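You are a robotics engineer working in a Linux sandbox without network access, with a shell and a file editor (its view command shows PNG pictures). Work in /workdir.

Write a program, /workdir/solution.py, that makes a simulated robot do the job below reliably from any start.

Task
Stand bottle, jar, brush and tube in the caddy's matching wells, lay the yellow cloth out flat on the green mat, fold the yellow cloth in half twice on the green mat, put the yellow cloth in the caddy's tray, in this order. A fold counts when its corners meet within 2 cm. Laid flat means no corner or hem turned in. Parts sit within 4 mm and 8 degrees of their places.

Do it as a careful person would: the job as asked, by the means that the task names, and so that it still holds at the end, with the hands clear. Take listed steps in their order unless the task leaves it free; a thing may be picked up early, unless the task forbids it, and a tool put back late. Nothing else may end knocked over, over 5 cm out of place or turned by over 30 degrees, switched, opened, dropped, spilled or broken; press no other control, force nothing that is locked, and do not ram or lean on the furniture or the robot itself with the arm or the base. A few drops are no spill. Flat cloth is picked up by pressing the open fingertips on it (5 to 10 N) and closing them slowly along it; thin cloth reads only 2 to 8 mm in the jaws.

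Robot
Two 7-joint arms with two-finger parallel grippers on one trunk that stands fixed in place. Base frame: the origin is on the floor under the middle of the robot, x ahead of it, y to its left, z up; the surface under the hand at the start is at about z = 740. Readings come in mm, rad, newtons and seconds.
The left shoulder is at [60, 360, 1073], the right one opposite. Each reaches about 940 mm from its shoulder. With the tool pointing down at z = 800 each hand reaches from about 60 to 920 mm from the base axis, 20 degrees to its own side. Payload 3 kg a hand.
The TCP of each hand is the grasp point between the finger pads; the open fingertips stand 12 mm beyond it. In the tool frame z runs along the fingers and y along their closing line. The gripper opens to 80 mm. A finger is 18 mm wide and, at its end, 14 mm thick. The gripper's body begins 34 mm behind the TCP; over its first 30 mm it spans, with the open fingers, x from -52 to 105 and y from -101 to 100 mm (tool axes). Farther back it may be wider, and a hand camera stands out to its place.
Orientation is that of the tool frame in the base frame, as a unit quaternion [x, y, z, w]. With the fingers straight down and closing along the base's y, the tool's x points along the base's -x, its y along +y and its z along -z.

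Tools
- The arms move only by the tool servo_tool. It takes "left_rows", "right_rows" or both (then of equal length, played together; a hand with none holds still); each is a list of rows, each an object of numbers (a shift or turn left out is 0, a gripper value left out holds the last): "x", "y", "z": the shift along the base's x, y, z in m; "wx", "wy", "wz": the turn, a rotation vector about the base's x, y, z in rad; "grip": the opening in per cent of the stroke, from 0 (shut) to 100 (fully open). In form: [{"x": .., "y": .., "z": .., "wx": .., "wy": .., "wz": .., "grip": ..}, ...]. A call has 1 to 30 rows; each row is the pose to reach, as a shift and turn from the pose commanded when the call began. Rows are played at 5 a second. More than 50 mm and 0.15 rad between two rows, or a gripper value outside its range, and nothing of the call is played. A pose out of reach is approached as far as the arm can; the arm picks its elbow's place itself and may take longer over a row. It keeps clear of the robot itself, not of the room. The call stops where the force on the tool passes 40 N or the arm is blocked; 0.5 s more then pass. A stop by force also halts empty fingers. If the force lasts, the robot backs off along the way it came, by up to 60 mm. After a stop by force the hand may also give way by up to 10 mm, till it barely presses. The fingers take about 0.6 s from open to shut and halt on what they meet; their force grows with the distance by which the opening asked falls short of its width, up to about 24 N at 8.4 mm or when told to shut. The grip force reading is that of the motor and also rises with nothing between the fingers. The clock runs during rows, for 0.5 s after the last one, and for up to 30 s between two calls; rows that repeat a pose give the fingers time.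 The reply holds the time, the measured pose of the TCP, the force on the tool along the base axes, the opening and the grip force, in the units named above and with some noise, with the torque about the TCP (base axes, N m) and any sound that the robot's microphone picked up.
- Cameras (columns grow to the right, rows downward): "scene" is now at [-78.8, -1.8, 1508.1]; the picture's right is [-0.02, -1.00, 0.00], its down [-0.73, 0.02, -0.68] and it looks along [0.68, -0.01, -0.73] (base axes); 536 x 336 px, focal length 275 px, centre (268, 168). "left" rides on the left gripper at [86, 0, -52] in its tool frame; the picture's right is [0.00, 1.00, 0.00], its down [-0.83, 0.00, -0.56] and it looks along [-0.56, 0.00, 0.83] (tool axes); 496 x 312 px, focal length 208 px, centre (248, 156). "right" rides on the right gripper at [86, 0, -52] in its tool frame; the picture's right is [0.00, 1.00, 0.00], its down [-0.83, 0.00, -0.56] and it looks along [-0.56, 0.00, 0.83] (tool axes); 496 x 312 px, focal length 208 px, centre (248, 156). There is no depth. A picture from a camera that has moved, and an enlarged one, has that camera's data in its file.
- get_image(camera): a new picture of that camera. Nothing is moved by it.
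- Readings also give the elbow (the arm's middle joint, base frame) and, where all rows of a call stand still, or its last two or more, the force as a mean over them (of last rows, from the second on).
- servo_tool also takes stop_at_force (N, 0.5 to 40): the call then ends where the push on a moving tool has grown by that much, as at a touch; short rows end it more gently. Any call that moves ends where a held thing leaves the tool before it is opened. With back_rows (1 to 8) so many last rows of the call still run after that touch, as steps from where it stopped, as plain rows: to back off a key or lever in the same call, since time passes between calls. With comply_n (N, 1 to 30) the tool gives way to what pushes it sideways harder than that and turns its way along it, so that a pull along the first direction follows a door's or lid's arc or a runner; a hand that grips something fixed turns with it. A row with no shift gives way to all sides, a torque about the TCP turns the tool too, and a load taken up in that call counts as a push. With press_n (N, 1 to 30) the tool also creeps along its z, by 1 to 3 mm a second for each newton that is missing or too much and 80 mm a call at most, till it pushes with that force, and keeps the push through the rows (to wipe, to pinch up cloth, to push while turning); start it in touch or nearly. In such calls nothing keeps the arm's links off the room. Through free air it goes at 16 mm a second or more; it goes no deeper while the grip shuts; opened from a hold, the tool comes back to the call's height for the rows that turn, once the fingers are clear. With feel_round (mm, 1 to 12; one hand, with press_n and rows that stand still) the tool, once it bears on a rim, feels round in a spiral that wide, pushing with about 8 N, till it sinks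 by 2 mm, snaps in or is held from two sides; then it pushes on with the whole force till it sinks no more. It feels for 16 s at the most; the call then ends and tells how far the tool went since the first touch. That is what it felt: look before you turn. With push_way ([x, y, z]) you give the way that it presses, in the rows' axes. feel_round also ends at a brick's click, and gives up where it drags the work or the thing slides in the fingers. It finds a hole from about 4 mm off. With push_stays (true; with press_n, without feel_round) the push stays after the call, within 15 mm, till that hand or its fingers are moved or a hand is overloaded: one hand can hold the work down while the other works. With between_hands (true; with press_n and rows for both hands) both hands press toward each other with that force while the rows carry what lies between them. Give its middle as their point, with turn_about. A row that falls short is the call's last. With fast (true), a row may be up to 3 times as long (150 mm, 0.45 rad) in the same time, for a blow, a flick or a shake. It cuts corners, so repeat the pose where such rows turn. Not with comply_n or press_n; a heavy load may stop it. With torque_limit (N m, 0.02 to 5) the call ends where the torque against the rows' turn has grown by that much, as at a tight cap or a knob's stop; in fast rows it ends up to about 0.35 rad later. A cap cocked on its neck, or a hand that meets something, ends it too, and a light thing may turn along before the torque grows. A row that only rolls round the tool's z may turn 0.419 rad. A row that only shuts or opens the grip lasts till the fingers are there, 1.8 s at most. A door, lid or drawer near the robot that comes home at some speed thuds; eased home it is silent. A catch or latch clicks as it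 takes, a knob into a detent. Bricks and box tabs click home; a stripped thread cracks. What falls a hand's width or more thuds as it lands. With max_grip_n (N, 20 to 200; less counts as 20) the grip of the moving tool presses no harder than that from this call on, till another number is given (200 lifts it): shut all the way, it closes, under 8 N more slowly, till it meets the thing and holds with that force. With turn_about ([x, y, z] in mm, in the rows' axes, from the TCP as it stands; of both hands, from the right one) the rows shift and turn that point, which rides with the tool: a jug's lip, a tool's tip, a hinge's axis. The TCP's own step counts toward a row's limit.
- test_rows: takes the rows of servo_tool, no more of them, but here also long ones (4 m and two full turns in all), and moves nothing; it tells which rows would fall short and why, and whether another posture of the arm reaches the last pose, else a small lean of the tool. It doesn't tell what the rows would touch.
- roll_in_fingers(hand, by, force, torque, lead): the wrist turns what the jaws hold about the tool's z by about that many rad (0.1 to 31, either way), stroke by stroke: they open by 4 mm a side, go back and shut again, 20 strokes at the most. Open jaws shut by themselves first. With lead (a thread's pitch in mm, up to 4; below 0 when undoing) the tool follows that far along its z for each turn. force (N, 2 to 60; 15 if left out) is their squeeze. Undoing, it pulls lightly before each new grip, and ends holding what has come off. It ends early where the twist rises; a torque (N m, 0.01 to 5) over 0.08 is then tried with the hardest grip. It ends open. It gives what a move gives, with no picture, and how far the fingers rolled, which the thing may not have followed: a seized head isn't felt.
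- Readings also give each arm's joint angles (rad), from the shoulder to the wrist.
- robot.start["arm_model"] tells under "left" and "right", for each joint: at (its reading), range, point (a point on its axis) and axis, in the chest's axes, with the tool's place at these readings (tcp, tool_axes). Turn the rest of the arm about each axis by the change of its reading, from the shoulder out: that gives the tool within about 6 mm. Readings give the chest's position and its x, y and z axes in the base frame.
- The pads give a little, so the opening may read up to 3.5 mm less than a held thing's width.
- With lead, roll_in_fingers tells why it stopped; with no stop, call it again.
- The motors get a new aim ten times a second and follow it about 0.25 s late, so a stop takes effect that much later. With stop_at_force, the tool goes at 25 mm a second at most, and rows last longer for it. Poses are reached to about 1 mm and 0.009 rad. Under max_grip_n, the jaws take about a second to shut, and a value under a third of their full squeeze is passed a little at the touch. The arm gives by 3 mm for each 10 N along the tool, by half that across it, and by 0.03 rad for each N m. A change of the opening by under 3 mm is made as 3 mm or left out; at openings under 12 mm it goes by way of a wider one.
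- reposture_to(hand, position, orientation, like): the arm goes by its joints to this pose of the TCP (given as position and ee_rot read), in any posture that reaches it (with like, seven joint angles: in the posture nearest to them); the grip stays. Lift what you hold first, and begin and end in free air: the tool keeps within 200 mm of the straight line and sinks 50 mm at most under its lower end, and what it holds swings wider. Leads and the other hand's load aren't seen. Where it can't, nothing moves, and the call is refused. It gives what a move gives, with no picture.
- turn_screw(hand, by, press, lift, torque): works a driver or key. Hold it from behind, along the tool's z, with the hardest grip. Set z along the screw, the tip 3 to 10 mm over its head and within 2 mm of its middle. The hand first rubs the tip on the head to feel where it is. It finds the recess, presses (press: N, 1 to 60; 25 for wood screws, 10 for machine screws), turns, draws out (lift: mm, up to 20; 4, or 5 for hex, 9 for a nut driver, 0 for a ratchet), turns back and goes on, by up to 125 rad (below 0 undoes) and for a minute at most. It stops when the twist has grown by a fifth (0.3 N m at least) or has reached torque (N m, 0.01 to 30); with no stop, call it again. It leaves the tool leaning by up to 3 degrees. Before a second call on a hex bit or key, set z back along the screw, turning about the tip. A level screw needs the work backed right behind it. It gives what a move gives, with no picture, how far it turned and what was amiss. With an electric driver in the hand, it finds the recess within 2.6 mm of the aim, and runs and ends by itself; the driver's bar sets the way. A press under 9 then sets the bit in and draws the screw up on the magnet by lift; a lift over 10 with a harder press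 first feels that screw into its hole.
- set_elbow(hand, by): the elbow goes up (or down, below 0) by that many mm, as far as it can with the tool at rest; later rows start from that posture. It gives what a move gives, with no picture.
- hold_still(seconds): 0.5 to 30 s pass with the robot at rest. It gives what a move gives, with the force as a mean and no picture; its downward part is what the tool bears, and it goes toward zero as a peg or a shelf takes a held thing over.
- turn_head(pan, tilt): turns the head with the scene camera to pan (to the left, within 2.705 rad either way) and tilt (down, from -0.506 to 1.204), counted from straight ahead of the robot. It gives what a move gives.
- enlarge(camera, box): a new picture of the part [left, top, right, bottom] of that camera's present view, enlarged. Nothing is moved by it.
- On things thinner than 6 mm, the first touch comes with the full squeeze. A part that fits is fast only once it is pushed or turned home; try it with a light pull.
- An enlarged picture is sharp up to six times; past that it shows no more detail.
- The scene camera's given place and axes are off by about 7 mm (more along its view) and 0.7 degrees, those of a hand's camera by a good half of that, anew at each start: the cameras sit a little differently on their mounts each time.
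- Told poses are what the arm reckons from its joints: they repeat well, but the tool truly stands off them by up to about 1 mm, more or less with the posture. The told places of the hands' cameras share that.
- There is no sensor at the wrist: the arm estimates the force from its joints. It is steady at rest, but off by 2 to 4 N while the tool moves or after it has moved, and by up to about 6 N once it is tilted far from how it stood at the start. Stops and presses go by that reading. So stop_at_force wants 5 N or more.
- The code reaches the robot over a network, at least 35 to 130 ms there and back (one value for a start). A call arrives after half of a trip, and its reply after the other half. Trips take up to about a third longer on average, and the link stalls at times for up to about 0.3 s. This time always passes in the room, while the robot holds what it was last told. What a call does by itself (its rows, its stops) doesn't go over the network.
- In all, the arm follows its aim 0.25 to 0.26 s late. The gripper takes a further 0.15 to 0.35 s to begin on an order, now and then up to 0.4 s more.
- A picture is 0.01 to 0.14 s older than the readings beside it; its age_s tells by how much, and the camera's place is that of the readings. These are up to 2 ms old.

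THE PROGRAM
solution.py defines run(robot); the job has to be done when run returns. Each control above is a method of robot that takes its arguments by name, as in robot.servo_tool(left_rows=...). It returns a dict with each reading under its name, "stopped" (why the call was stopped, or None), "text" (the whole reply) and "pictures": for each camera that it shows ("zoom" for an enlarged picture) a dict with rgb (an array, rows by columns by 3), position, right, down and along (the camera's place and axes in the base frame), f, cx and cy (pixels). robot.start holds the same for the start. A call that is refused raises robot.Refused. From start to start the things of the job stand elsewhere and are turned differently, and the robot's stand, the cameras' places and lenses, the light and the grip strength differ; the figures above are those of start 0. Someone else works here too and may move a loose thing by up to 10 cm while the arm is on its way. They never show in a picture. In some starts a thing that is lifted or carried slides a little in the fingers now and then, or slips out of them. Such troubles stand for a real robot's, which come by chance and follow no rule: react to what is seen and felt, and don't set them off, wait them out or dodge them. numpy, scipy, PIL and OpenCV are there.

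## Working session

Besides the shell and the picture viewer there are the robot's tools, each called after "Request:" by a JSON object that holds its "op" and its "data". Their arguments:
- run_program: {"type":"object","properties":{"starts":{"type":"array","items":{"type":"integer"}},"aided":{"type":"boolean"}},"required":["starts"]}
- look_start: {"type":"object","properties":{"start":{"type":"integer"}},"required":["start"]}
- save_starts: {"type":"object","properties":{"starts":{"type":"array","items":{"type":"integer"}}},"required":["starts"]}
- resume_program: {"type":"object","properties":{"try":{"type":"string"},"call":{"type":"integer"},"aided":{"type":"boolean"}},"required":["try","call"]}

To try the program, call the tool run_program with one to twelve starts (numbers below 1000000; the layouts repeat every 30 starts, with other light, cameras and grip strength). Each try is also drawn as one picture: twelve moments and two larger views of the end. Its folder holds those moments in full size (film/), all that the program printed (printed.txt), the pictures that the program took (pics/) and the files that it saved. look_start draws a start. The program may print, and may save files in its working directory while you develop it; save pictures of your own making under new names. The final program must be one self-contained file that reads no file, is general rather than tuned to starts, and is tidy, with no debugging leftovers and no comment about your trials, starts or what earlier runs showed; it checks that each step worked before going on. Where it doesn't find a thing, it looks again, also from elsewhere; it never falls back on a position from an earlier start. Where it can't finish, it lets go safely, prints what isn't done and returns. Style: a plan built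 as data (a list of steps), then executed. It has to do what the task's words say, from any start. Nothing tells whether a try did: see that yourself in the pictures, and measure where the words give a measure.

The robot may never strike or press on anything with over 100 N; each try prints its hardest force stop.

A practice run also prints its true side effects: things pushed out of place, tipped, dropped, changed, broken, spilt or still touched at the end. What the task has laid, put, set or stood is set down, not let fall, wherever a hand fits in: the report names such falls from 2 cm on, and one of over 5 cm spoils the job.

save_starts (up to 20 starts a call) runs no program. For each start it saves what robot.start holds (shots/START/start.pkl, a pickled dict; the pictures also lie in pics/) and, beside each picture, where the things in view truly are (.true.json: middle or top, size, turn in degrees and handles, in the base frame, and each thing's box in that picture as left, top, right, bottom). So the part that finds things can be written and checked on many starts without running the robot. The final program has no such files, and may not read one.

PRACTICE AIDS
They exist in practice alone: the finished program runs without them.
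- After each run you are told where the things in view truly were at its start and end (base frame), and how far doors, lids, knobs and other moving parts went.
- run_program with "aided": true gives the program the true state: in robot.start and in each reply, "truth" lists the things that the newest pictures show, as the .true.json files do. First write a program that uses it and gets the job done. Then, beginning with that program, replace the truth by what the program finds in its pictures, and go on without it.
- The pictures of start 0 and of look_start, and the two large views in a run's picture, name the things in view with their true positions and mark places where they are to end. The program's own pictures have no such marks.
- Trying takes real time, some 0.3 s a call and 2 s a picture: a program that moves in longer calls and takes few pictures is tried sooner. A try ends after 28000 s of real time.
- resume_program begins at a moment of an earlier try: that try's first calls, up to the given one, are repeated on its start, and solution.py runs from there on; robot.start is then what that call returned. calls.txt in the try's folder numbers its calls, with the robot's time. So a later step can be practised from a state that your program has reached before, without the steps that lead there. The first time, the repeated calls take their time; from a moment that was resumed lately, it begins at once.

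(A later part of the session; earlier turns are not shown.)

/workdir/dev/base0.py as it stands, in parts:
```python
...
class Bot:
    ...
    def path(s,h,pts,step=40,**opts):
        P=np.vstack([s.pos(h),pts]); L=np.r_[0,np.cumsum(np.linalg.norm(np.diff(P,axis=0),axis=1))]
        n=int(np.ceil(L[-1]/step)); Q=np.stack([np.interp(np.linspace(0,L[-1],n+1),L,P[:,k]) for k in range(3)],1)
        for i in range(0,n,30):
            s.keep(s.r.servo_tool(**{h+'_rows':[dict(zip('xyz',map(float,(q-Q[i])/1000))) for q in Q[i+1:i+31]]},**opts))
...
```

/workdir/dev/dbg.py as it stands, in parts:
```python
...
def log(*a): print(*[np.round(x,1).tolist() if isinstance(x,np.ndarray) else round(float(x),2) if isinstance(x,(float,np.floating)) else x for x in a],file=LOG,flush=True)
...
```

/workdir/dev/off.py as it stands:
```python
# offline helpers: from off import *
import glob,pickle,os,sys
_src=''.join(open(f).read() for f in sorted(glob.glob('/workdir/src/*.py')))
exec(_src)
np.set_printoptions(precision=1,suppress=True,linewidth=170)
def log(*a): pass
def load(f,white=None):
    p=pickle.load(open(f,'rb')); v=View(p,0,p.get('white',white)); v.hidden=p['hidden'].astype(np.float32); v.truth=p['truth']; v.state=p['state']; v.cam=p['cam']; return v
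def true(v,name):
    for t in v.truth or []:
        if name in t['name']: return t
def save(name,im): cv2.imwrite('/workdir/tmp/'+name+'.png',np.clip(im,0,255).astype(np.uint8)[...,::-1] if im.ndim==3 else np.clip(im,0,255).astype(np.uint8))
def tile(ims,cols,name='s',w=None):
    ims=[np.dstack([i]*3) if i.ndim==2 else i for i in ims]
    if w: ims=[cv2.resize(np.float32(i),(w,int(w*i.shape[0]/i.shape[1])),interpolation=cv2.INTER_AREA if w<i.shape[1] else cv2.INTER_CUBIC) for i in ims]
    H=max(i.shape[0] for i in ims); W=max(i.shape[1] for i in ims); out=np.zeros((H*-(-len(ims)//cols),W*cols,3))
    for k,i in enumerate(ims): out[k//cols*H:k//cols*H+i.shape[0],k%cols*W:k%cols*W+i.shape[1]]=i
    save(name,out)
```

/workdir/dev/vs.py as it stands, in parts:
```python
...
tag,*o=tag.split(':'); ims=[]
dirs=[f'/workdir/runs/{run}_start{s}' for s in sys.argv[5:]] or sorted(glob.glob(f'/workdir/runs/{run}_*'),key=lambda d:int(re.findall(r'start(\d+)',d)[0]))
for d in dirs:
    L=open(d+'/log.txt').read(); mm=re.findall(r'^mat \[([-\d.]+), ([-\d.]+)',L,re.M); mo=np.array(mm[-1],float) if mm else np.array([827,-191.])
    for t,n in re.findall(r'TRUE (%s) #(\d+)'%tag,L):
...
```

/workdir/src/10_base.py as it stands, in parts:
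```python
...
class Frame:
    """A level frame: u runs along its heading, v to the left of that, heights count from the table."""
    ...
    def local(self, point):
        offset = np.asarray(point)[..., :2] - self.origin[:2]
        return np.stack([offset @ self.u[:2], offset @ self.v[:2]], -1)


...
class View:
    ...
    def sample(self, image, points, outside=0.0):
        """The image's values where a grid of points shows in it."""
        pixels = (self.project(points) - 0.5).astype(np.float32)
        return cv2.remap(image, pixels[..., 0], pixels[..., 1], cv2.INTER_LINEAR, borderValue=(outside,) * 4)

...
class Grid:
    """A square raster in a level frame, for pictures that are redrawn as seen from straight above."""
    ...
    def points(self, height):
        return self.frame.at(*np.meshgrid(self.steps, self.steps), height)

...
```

Request:
{"op": "run_program", "data": {"starts": [0,9,1,8,10,11,12,14], "aided": true}}

```text
start 0: the program ran to its end; ended at 357 s after 193 calls; force stops 0; side effects: none; picture: runs/019_start0/film.png
truly, at the start (base frame, mm): alcohol bottle middle [477.0, 152.0, 788.0], turned -45.0 degrees; flux jar middle [481.0, 7.0, 765.0], turned -45.0 degrees; dusting brush middle [407.0, 74.0, 783.0], turned -45.0 degrees; swab tube middle [548.0, 81.0, 778.0], turned -45.0 degrees; yellow cloth middle [819.0, -204.0, 758.0], its own corners [[892.0, -138.0, 741.0], [866.0, -225.0, 741.0], [788.0, -258.0, 744.0], [729.0, -131.0, 741.0]], 21% lying open; caddy's tray top [481.0, 78.0, 744.0], turned -45.0 degrees; cleaning caddy middle [506.0, 103.0, 751.0], turned -45.0 degrees
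truly, at the end (base frame, mm): alcohol bottle middle [477.0, 152.0, 788.0], turned -45.0 degrees; flux jar middle [481.0, 7.0, 765.0], turned -45.0 degrees; dusting brush middle [407.0, 74.0, 783.0], turned -45.0 degrees; swab tube middle [548.0, 81.0, 778.0], turned -45.0 degrees; yellow cloth middle [686.0, -67.0, 760.0], its own corners [[576.0, 2.0, 744.0], [744.0, 13.0, 749.0], [707.0, -38.0, 798.0], [686.0, -97.0, 741.0]], 21% lying open; green mat top [827.0, -191.0, 740.0], turned -45.0 degrees; caddy's tray top [481.0, 78.0, 744.0], turned -45.0 degrees; cleaning caddy middle [506.0, 103.0, 751.0], turned -45.0 degrees

start 9: the program ran to its end; ended at 402 s after 210 calls; force stops 1, the hardest at 40 N; side effects: bench cloth is still touched; picture: runs/019_start9/film.png
truly, at the start (base frame, mm): alcohol bottle middle [477.0, 152.0, 788.0], turned -45.0 degrees; flux jar middle [481.0, 7.0, 765.0], turned -45.0 degrees; dusting brush middle [407.0, 74.0, 783.0], turned -45.0 degrees; swab tube middle [548.0, 81.0, 778.0], turned -45.0 degrees; yellow cloth middle [819.0, -204.0, 758.0], its own corners [[892.0, -138.0, 741.0], [866.0, -225.0, 741.0], [788.0, -258.0, 744.0], [729.0, -131.0, 741.0]], 21% lying open; green mat top [827.0, -191.0, 740.0], turned -45.0 degrees; caddy's tray top [481.0, 78.0, 744.0], turned -45.0 degrees; cleaning caddy middle [506.0, 103.0, 751.0], turned -45.0 degrees
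truly, at the end (base frame, mm): alcohol bottle middle [477.0, 152.0, 788.0], turned -45.0 degrees; flux jar middle [481.0, 7.0, 765.0], turned -45.0 degrees; dusting brush middle [407.0, 74.0, 783.0], turned -45.0 degrees; swab tube middle [548.0, 81.0, 778.0], turned -45.0 degrees; yellow cloth middle [701.0, -138.0, 745.0], its own corners [[745.0, -295.0, 742.0], [771.0, -236.0, 742.0], [605.0, -66.0, 744.0], [607.0, -85.0, 741.0]], 44% lying open; caddy's tray top [481.0, 78.0, 744.0], turned -45.0 degrees; cleaning caddy middle [506.0, 103.0, 751.0], turned -45.0 degrees

start 1: the program ran to its end; ended at 363 s after 195 calls; force stops 0; side effects: none; picture: runs/019_start1/film.png
truly, at the start (base frame, mm): alcohol bottle middle [477.0, 223.0, 788.0], turned -45.0 degrees; flux jar middle [481.0, 78.0, 765.0], turned -45.0 degrees; dusting brush middle [407.0, 145.0, 783.0], turned -45.0 degrees; swab tube middle [548.0, 152.0, 778.0], turned -45.0 degrees; yellow cloth middle [819.0, -133.0, 758.0], its own corners [[892.0, -68.0, 741.0], [866.0, -154.0, 741.0], [788.0, -187.0, 744.0], [729.0, -60.0, 741.0]], 21% lying open; green mat top [827.0, -120.0, 740.0], turned -45.0 degrees; caddy's tray top [481.0, 148.0, 744.0], turned -45.0 degrees; cleaning caddy middle [506.0, 173.0, 751.0], turned -45.0 degrees
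truly, at the end (base frame, mm): alcohol bottle middle [477.0, 223.0, 788.0], turned -45.0 degrees; flux jar middle [481.0, 78.0, 765.0], turned -45.0 degrees; dusting brush middle [407.0, 145.0, 783.0], turned -45.0 degrees; swab tube middle [548.0, 152.0, 778.0], turned -45.0 degrees; yellow cloth middle [746.0, -22.0, 749.0], its own corners [[840.0, -94.0, 741.0], [729.0, 65.0, 741.0], [556.0, 21.0, 746.0], [779.0, -136.0, 741.0]], 57% lying open; green mat top [827.0, -120.0, 740.0], turned -45.0 degrees; caddy's tray top [481.0, 148.0, 744.0], turned -45.0 degrees; cleaning caddy middle [506.0, 173.0, 751.0], turned -45.0 degrees

start 8: the program ran to its end; ended at 186 s after 101 calls; force stops 0; side effects: bench cloth is still touched; picture: runs/019_start8/film.png
truly, at the start (base frame, mm): alcohol bottle middle [442.0, 258.0, 788.0], turned -45.0 degrees; flux jar middle [445.0, 113.0, 765.0], turned -45.0 degrees; dusting brush middle [371.0, 180.0, 783.0], turned -45.0 degrees; swab tube middle [513.0, 187.0, 778.0], turned -45.0 degrees; yellow cloth middle [784.0, -98.0, 758.0], its own corners [[857.0, -32.0, 741.0], [831.0, -119.0, 741.0], [752.0, -152.0, 744.0], [694.0, -24.0, 741.0]], 21% lying open; green mat top [792.0, -85.0, 740.0], turned -45.0 degrees; caddy's tray top [445.0, 184.0, 744.0], turned -45.0 degrees; cleaning caddy middle [470.0, 209.0, 751.0], turned -45.0 degrees
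truly, at the end (base frame, mm): alcohol bottle middle [442.0, 258.0, 788.0], turned -45.0 degrees; flux jar middle [445.0, 113.0, 765.0], turned -45.0 degrees; dusting brush middle [371.0, 180.0, 783.0], turned -45.0 degrees; swab tube middle [513.0, 187.0, 778.0], turned -45.0 degrees; yellow cloth middle [520.0, -53.0, 926.0], its own corners [[553.0, -118.0, 1014.0], [553.0, -68.0, 784.0], [547.0, -111.0, 773.0], [563.0, -125.0, 1011.0]], 8% lying open; caddy's tray top [445.0, 184.0, 744.0], turned -45.0 degrees; cleaning caddy middle [470.0, 209.0, 751.0], turned -45.0 degrees

start 10: the program ran to its end; ended at 241 s after 117 calls; force stops 0; side effects: none; picture: runs/019_start10/film.png
truly, at the start (base frame, mm): alcohol bottle middle [477.0, 152.0, 788.0], turned -45.0 degrees; flux jar middle [481.0, 7.0, 765.0], turned -45.0 degrees; dusting brush middle [407.0, 74.0, 783.0], turned -45.0 degrees; swab tube middle [548.0, 81.0, 778.0], turned -45.0 degrees; yellow cloth middle [819.0, -204.0, 758.0], its own corners [[892.0, -138.0, 741.0], [866.0, -225.0, 741.0], [788.0, -258.0, 744.0], [729.0, -131.0, 741.0]], 21% lying open; green mat top [827.0, -191.0, 740.0], turned -45.0 degrees; caddy's tray top [481.0, 78.0, 744.0], turned -45.0 degrees; cleaning caddy middle [506.0, 103.0, 751.0], turned -45.0 degrees
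truly, at the end (base frame, mm): alcohol bottle middle [477.0, 152.0, 788.0], turned -45.0 degrees; flux jar middle [481.0, 7.0, 765.0], turned -45.0 degrees; dusting brush middle [407.0, 74.0, 783.0], turned -45.0 degrees; swab tube middle [548.0, 81.0, 778.0], turned -45.0 degrees; yellow cloth middle [681.0, -80.0, 763.0], its own corners [[700.0, -145.0, 741.0], [626.0, -97.0, 744.0], [693.0, -44.0, 745.0], [714.0, -121.0, 757.0]], 20% lying open; green mat top [827.0, -191.0, 740.0], turned -45.0 degrees; caddy's tray top [481.0, 78.0, 744.0], turned -45.0 degrees; cleaning caddy middle [506.0, 103.0, 751.0], turned -45.0 degrees

start 11: the program ran to its end; ended at 244 s after 125 calls; force stops 1, the hardest at 40 N; side effects: none; picture: runs/019_start11/film.png
truly, at the start (base frame, mm): alcohol bottle middle [477.0, 152.0, 788.0], turned -45.0 degrees; flux jar middle [481.0, 7.0, 765.0], turned -45.0 degrees; dusting brush middle [407.0, 74.0, 783.0], turned -45.0 degrees; swab tube middle [548.0, 81.0, 778.0], turned -45.0 degrees; yellow cloth middle [819.0, -204.0, 758.0], its own corners [[892.0, -138.0, 741.0], [866.0, -225.0, 741.0], [788.0, -258.0, 744.0], [729.0, -131.0, 741.0]], 21% lying open; caddy's tray top [481.0, 78.0, 744.0], turned -45.0 degrees; cleaning caddy middle [506.0, 103.0, 751.0], turned -45.0 degrees
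truly, at the end (base frame, mm): alcohol bottle middle [477.0, 152.0, 788.0], turned -45.0 degrees; flux jar middle [481.0, 7.0, 765.0], turned -45.0 degrees; dusting brush middle [407.0, 74.0, 783.0], turned -45.0 degrees; swab tube middle [548.0, 81.0, 778.0], turned -45.0 degrees; yellow cloth middle [803.0, -8.0, 753.0], its own corners [[794.0, 48.0, 754.0], [731.0, 64.0, 760.0], [882.0, -126.0, 741.0], [747.0, -21.0, 741.0]], 32% lying open; green mat top [827.0, -191.0, 740.0], turned -45.0 degrees; caddy's tray top [481.0, 78.0, 744.0], turned -45.0 degrees; cleaning caddy middle [506.0, 103.0, 751.0], turned -45.0 degrees

start 12: the program ran to its end; ended at 279 s after 148 calls; force stops 1, the hardest at 40 N; side effects: none; picture: runs/019_start12/film.png
truly, at the start (base frame, mm): alcohol bottle middle [477.0, 152.0, 788.0], turned -45.0 degrees; flux jar middle [481.0, 7.0, 765.0], turned -45.0 degrees; dusting brush middle [407.0, 74.0, 783.0], turned -45.0 degrees; swab tube middle [548.0, 81.0, 778.0], turned -45.0 degrees; yellow cloth middle [819.0, -204.0, 758.0], its own corners [[892.0, -138.0, 741.0], [866.0, -225.0, 741.0], [788.0, -258.0, 744.0], [729.0, -131.0, 741.0]], 21% lying open; green mat top [827.0, -191.0, 740.0], turned -45.0 degrees; caddy's tray top [481.0, 78.0, 744.0], turned -45.0 degrees; cleaning caddy middle [506.0, 103.0, 751.0], turned -45.0 degrees
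truly, at the end (base frame, mm): alcohol bottle middle [477.0, 153.0, 788.0], turned -45.0 degrees; flux jar middle [481.0, 8.0, 765.0], turned -45.0 degrees; dusting brush middle [407.0, 75.0, 783.0], turned -45.0 degrees; swab tube middle [548.0, 83.0, 778.0], turned -43.0 degrees; yellow cloth middle [665.0, -52.0, 757.0], its own corners [[772.0, 19.0, 746.0], [691.0, -97.0, 781.0], [757.0, -74.0, 751.0], [709.0, -118.0, 741.0]], 26% lying open; green mat top [827.0, -191.0, 740.0], turned -45.0 degrees; caddy's tray top [481.0, 79.0, 744.0], turned -45.0 degrees; cleaning caddy middle [506.0, 104.0, 751.0], turned -45.0 degrees

start 14: the program ran to its end; ended at 309 s after 163 calls; force stops 0; side effects: none; picture: runs/019_start14/film.png
truly, at the start (base frame, mm): alcohol bottle middle [477.0, 152.0, 788.0], turned -45.0 degrees; flux jar middle [481.0, 7.0, 765.0], turned -45.0 degrees; dusting brush middle [407.0, 74.0, 783.0], turned -45.0 degrees; swab tube middle [548.0, 81.0, 778.0], turned -45.0 degrees; yellow cloth middle [819.0, -204.0, 758.0], its own corners [[892.0, -138.0, 741.0], [866.0, -225.0, 741.0], [788.0, -258.0, 744.0], [729.0, -131.0, 741.0]], 21% lying open; green mat top [827.0, -191.0, 740.0], turned -45.0 degrees; caddy's tray top [481.0, 78.0, 744.0], turned -45.0 degrees; cleaning caddy middle [506.0, 103.0, 751.0], turned -45.0 degrees
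truly, at the end (base frame, mm): alcohol bottle middle [477.0, 152.0, 788.0], turned -45.0 degrees; flux jar middle [481.0, 7.0, 765.0], turned -45.0 degrees; dusting brush middle [407.0, 74.0, 783.0], turned -45.0 degrees; swab tube middle [548.0, 81.0, 778.0], turned -45.0 degrees; yellow cloth middle [792.0, -69.0, 746.0], its own corners [[818.0, -268.0, 748.0], [704.0, -78.0, 741.0], [825.0, 144.0, 745.0], [738.0, -79.0, 741.0]], 43% lying open; green mat top [827.0, -191.0, 740.0], turned -45.0 degrees; caddy's tray top [481.0, 78.0, 744.0], turned -45.0 degrees; cleaning caddy middle [506.0, 103.0, 751.0], turned -45.0 degrees
```

```bash
cd /workdir; cat > dev/sum.py <<'E'
# dev/sum.py RUN [starts]: one line per attempt
import sys,re,glob,ast
run=sys.argv[1]
dirs=[f'/workdir/runs/{run}_start{s}' for s in sys.argv[2:]] or sorted(glob.glob(f'/workdir/runs/{run}_*'),key=lambda d:int(re.findall(r'start(\d+)',d)[0]))
for d in dirs:
    print('==',d.split('_',1)[1]); o=[]; last=''
    for l in open(d+'/log.txt'):
        w=l.split()
        if l.startswith(' pinch'): o.append(w[1][0].upper()+('%.0f'%float(w[-3]) if w[-1]=='OK' else 'x')+('!' if w[-1]=='OK' and float(w[-2])<12 else ''))
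        elif l.startswith(' stretch'): o.append('s%.0f'%float(w[2]))
        elif 'TRUE curtain' in l: c=ast.literal_eval(l[l.index('[['):l.index(']]')+2]); o.append('c'+str(sorted(p[2] for p in c)[:2]).replace(' ','')+w[2])
        elif 'TRUE survey' in l: o.append('open'+w[-2]+w[2])
        elif l.startswith(('SETBACK','FLAT','FOLD','DONE','  recover')): print('  ',*o,'|',re.sub(r"[',]",'',l.strip().replace('SETBACK ',''))[:125]); o=[]
    if o: print('  ',*o)
E
python dev/sum.py 019
```

```text
== start0
   open0.21#6 R2 L2 s315 c[110,156]#9 R2 | 90.9 an arm fell short of its aim [spread lay_flat raise_edge]
   | recover an arm fell short of its aim
   open0.39#13 R2 L2 s351 c[120,159]#16 R2 s225 open0.83#19 | 199.3 not flat None
   open0.83#21 R2 L3 s359 c[104,166]#24 Rx Rx R3 | 301.4 an arm fell short of its aim [spread lay_flat raise_edge]
   | recover an arm fell short of its aim
   open0.49#30 R2 | 343.4 an arm fell short of its aim [spread take_tip travel]
== start1
   open0.21#6 R2 L2 s314 c[109,152]#9 R2 s212 | 92.1 a place is beyond the reach of the right hand [spread lay_flat carry]
   open0.45#13 R2 L3 s285 c[128,244]#16 R2 s236 | 176.7 a place is beyond the reach of the right hand [spread lay_flat carry]
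   open0.47#20 R2 L2 s343 c[97,160]#23 R2 s229 | 264.1 a place is beyond the reach of the right hand [spread lay_flat carry]
   open0.64#27 R2 L3 s366 c[106,155]#30 R2 s253 | 354.9 a place is beyond the reach of the right hand [spread lay_flat carry]
== start8
   open0.21#6 R3 L2 s321 c[100,171]#9 R2 s233 open0.95#12 | FLAT 117.5
   L2 R2 s270 open0.51#18 | FOLD1 160.2
   L3 R4 | 186.3 a place is beyond the reach of the right hand [fold_again double carry]
== start9
   open0.21#6 R2 L2 s321 c[124,177]#9 Rx Rx | 108.1 stopped in row 3 (left hand): the force on the tool passed its limit a [spread take_tip travel]
   open0.53#14 R2 L2 s347 c[102,183]#17 Rx R2 | 217.3 an arm fell short of its aim [spread lay_flat raise_edge]
   | recover an arm fell short of its aim
   open0.34#22 Rx R2 L2 s316 c[125,133]#25 R2 s226 open0.95#28 | FLAT 342.4
   L2 R2 s263 open0.48#34 | FOLD1 385.8
   L3 R5 | 402.3 a place is beyond the reach of the left hand [fold_again raise_edge carry]
== start10
   open0.21#6 R2 L2 s299 c[104,152]#9 | 89.7 stopped in row 2 (right hand): the held thing left the tool; the comma [spread take_tip pinch]
   open0.37#13 R3 | 135.4 a tip of the cloth lies out of reach [spread take_tip]
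   open0.19#16 R4 | 177.9 the cloth is not in sight [spread take_tip look]
   open0.17#19 R4 | 227.0 a tip of the cloth lies out of reach [spread take_tip]
== start11
   open0.21#6 R2 | 46.8 a tip of the cloth lies out of reach [spread take_tip]
   open0.22#9 R4 | 94.4 a tip of the cloth lies out of reach [spread take_tip]
   open0.2#12 R4 L3 s245 c[116,211]#15 | 169.2 an arm fell short of its aim [spread take_tip travel]
   open0.42#17 R2 L4 s263 c[140,173]#20 | 237.6 stopped in row 5 (right hand): the force on the tool passed its limit  [spread take_tip travel]
== start12
   open0.21#6 R2 L3 s301 c[144,160]#9 R2 | 91.2 an arm fell short of its aim [spread lay_flat raise_edge]
   | recover an arm fell short of its aim
   open0.31#13 Rx R2 L4 s336 c[125,195]#16 | 170.0 stopped in row 5 (right hand): the force on the tool passed its limit  [spread take_tip travel]
   open0.39#19 Rx R3 | 221.6 a tip of the cloth lies out of reach [spread take_tip]
   open0.19#22 R2 | 264.9 a tip of the cloth lies out of reach [spread take_tip]
== start14
   open0.21#6 R2 | 49.3 a tip of the cloth lies out of reach [spread take_tip]
   open0.24#9 R2 | 109.2 stopped in row 2 (left hand): the held thing left the tool; the comman [spread take_tip pinch]
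   open0.31#13 Rx R3 L3 s253 c[131,154]#16 R2 s214 | 213.1 an arm fell short of its aim [spread lay_flat carry]
   open0.55#20 Rx R2 L3 s338 c[136,149]#23 | 301.2 stopped in row 2 (right hand): the held thing left the tool; the comma [spread take_tip pinch]
```

```bash
cd /workdir && for s in 8 9; do sed -n '/FLAT/,$p' runs/019_start$s/log.txt | grep -vE "take_edge|double" | cut -c1-170;  grep -B2 FLAT runs/019_start$s/log.txt | head -2; done; python - <<'E'
import sys; sys.path.insert(0,'dev')
from off import *
ims=[]
for s,k in ((8,12),(8,18),(0,19),(9,28),(9,34)):
    v=load(f'runs/019_start{s}/views/{k:03d}.pkl'); c=np.array(true(v,'yellow cloth')['centre'])
    ims.append(v.sample(v.rgb,Grid(Frame(c,-np.pi/4),190,.8).points(2))[::-1]*1.25)
ims.append(load('runs/019_start8/views/016.pkl').rgb)
tile(ims,3,w=470)
E
```

```text
FLAT 117.5
 pinch left 131.6 [-283.0, -117.7] 36 z 13.6 w 2.2 43.4 OK
 pinch right 131.6 [-22.5, -127.4] 36 z 14.1 w 2.4 44.0 OK
STOP 136.3 stopped in row 7 (right hand): the force on the tool changed by as much as was asked; the 
 stretch 136.3 269.62
  TRUE hung #15 [[-285, -189, 276], [7, -192, 278], [12, -178, 33], [-265, -203, 42]] 0.07 302.0
 lower left [-276.3, -134.0] [-261.3, -90.0]
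 lower right [11.5, -114.1] [-3.5, -70.1]
  TRUE survey #18 [[-274, -134, 5], [8, -119, 6], [14, -124, 1], [-272, -147, 5]] 0.51 21.0
 shape [[-277.0, -152.0], [14.0, -139.0], [24.0, 13.0], [-279.0, 5.0]] [291.0, 152.0, 303.0, 157.0] 6.56 9.53 456
FOLD1 160.2
 pinch left 175.7 [-247.1, -16.2] 40 z 16.4 w 2.9 44.5 OK
 pinch right 175.7 [-241.8, -131.1] 40 z 15.8 w 4.2 44.2 OK
  TRUE hung #21 [[-145, -192, 274], [-181, -157, 44], [-155, -191, 33], [-133, -189, 271]] 0.08 304.0
  TRUE setback #22 [[-145, -192, 274], [-181, -157, 44], [-155, -191, 33], [-133, -189, 271]] 0.08 304.0
  TRUE survey #12 [[-297, -145, 5], [-9, -151, 7], [14, 135, 1], [-247, 103, 2]] 0.95 12.0
 shape [[-302.0, -144.0], [-6.0, -154.0], [20.0, 141.0], [-267.0, 138.0]] [296.0, 296.0, 287.0, 284.0] 12.09 15.46 838
FLAT 342.4
 pinch left 356.5 [-271.4, -124.1] 36 z 13.9 w 2.3 40.5 OK
 pinch right 356.5 [-16.5, -119.3] 36 z 14.2 w 1.9 41.0 OK
STOP 361.3 stopped in row 7 (right hand): the force on the tool changed by as much as was asked; the 
 stretch 361.3 262.91
  TRUE hung #31 [[14, -177, 35], [-6, -182, 267], [-284, -189, 275], [-269, -161, 38]] 0.07 300.0
 lower left [-270.1, -110.2] [-255.1, -66.2]
 lower right [16.2, -124.2] [1.2, -80.2]
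  TRUE survey #34 [[25, -129, 2], [1, -69, 2], [-264, -74, 3], [-233, -89, 1]] 0.48 25.0
 shape [[-262.0, -121.0], [25.0, -123.0], [31.0, 16.0], [-269.0, 28.0]] [286.0, 139.0, 300.0, 150.0] 16.83 23.17 418
FOLD1 385.8
 pinch left 402.3 [-237.2, -7.6] 40 z 16.3 w 2.7 40.9 OK
 pinch right 402.3 [-231.1, -96.2] 40 z 15.7 w 4.8 41.3 OK
SETBACK 402.3 a place is beyond the reach of the left hand ['fold_again', 'raise_edge', 'carry']
  TRUE setback #37 [[13, -130, 2], [-10, -70, 2], [-247, -67, 4], [-233, -79, 1]] 0.44 27.0
  TRUE survey #28 [[19, 130, 6], [-17, -128, 1], [-286, -149, 10], [-268, 143, 3]] 0.95 10.0
 shape [[-292.0, -151.0], [-4.0, -152.0], [23.0, 121.0], [-267.0, 142.0]] [288.0, 274.0, 291.0, 294.0] 10.98 13.39 823
```

View /workdir/tmp/s.png

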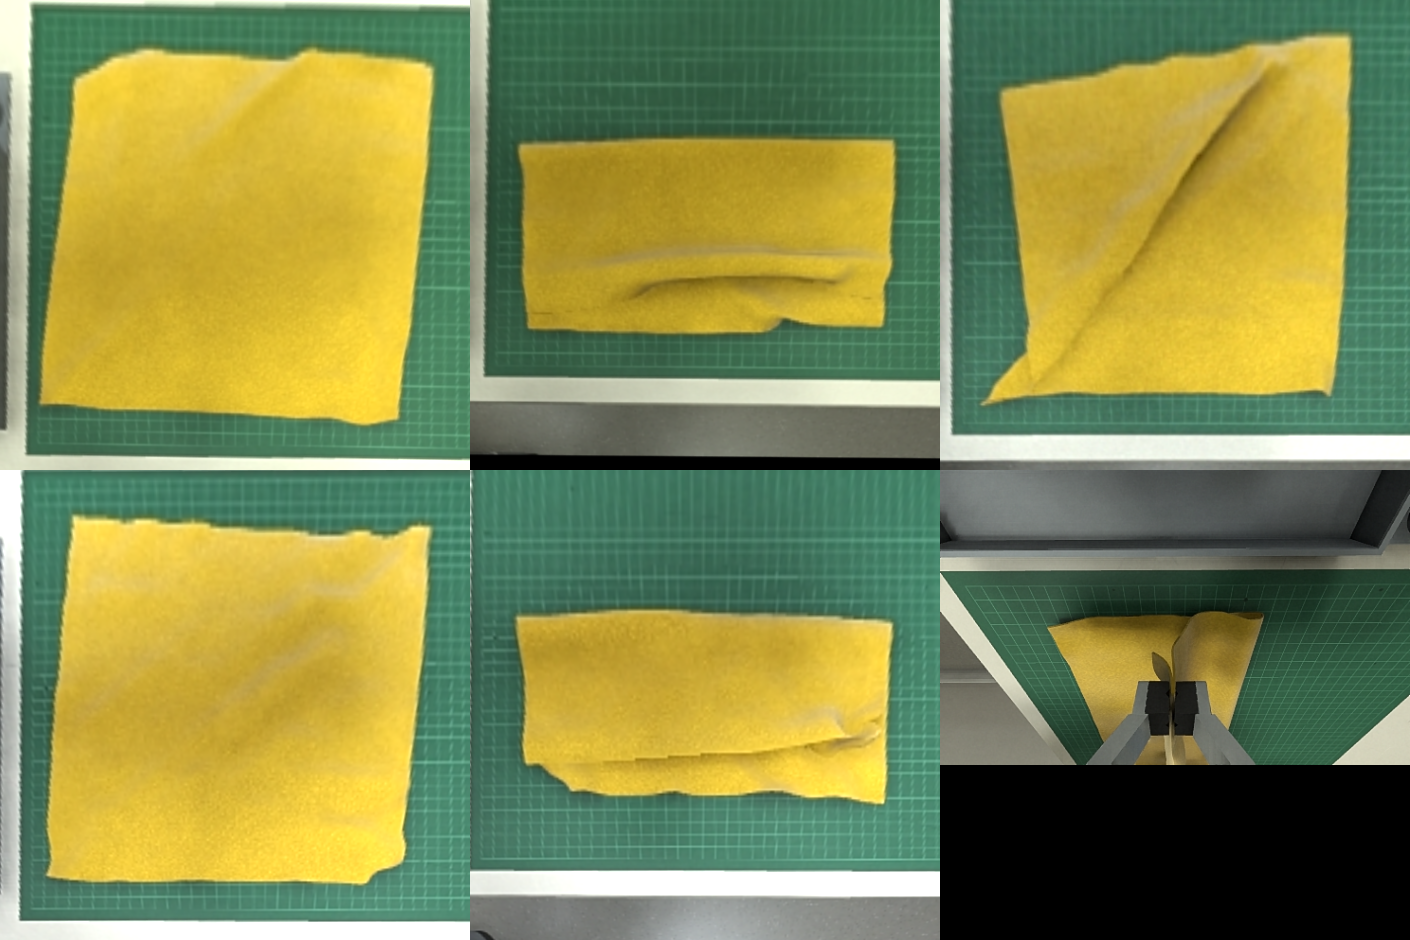

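```bash
cd /workdir && for s in 9 11 12; do grep -B2 "passed its limit" runs/019_start$s/trace.txt | cut -c1-150; done; python - <<'E'
import sys; sys.path.insert(0,'dev')
from off import *
ims=[]
for s,k in ((9,13),(11,22),(12,18),(11,7),(14,7),(14,10)):
    v=load(f'runs/019_start{s}/views/{k:03d}.pkl'); ims.append(v.rgb); print(s,k,v.cam,v.state['left_position'],v.state['right_position'],Frame(np.array([827,-191.]),-np.pi/4).local(np.array(true(v,'yellow cloth')['own_corners'])).round().tolist())
tile(ims,3,w=470)
E
```

```text
106.0 2  r [691.6, -18.9, 756.9] F[0.7, -6.1, 1.2] w0.0 g0.0 
106.9 2 {'max_grip_n': 200} r [691.5, -19.0, 757.0] F[0.5, -6.4, 1.2] w0.0 g0.0 
108.1 3  r [691.2, -21.1, 795.7] F[0.8, -3.1, -0.1] w79.8 g0.0 stopped in row 3 (left hand): the force on the tool passed its limit at 40 N (the readi
231.6 1  r [809.9, -173.5, 767.0] F[-0.5, -1.8, 0.3] w60.0 g0.2 
235.1 15  r [624.6, -95.4, 863.4] F[0.9, -2.4, -1.1] w80.1 g0.0 
237.6 6  r [730.1, -14.6, 860.6] F[-0.4, -3.0, -1.5] w80.1 g0.0 stopped in row 5 (right hand): the force on the tool passed its limit at 40 N (the rea
164.8 1  r [810.2, -246.8, 765.5] F[0.2, -0.7, -0.1] w60.1 g0.0 
168.4 15  r [625.1, -89.5, 865.2] F[3.6, -1.3, -0.8] w80.0 g0.0 
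170.0 5  r [711.9, -12.7, 839.8] F[2.5, -1.1, 0.3] w80.0 g0.0 stopped in row 5 (right hand): the force on the tool passed its limit at 40 N (the readi
9 13 scene [812.5, 79.4, 838.5] [691.2, -21.1, 795.7] [[-213.0, 207.0], [-264.0, 38.0], [-16.0, -111.0], [-146.0, -8.0]]
11 22 scene [810.3, 78.2, 835.1] [730.1, -14.6, 860.6] [[-197.0, 144.0], [-245.0, 107.0], [-8.0, 86.0], [-177.0, 64.0]]
12 18 scene [810.1, 80.9, 834.9] [711.9, -12.7, 839.8] [[-1.0, -57.0], [-170.0, 46.0], [-239.0, 202.0], [-235.0, 28.0]]
11 7 left [732.9, -37.3, 864.8] [732.4, -287.3, 890.5] [[-129.0, 71.0], [-158.0, -57.0], [16.0, -71.0], [-37.0, -130.0]]
14 7 left [731.0, -34.8, 865.1] [731.5, -285.9, 890.2] [[-133.0, 69.0], [-165.0, -35.0], [28.0, -122.0], [-53.0, -138.0]]
14 10 left [730.6, -36.4, 864.7] [730.1, -286.1, 889.8] [[-127.0, -71.0], [35.0, -171.0], [-47.0, -99.0], [-194.0, 66.0]]
```

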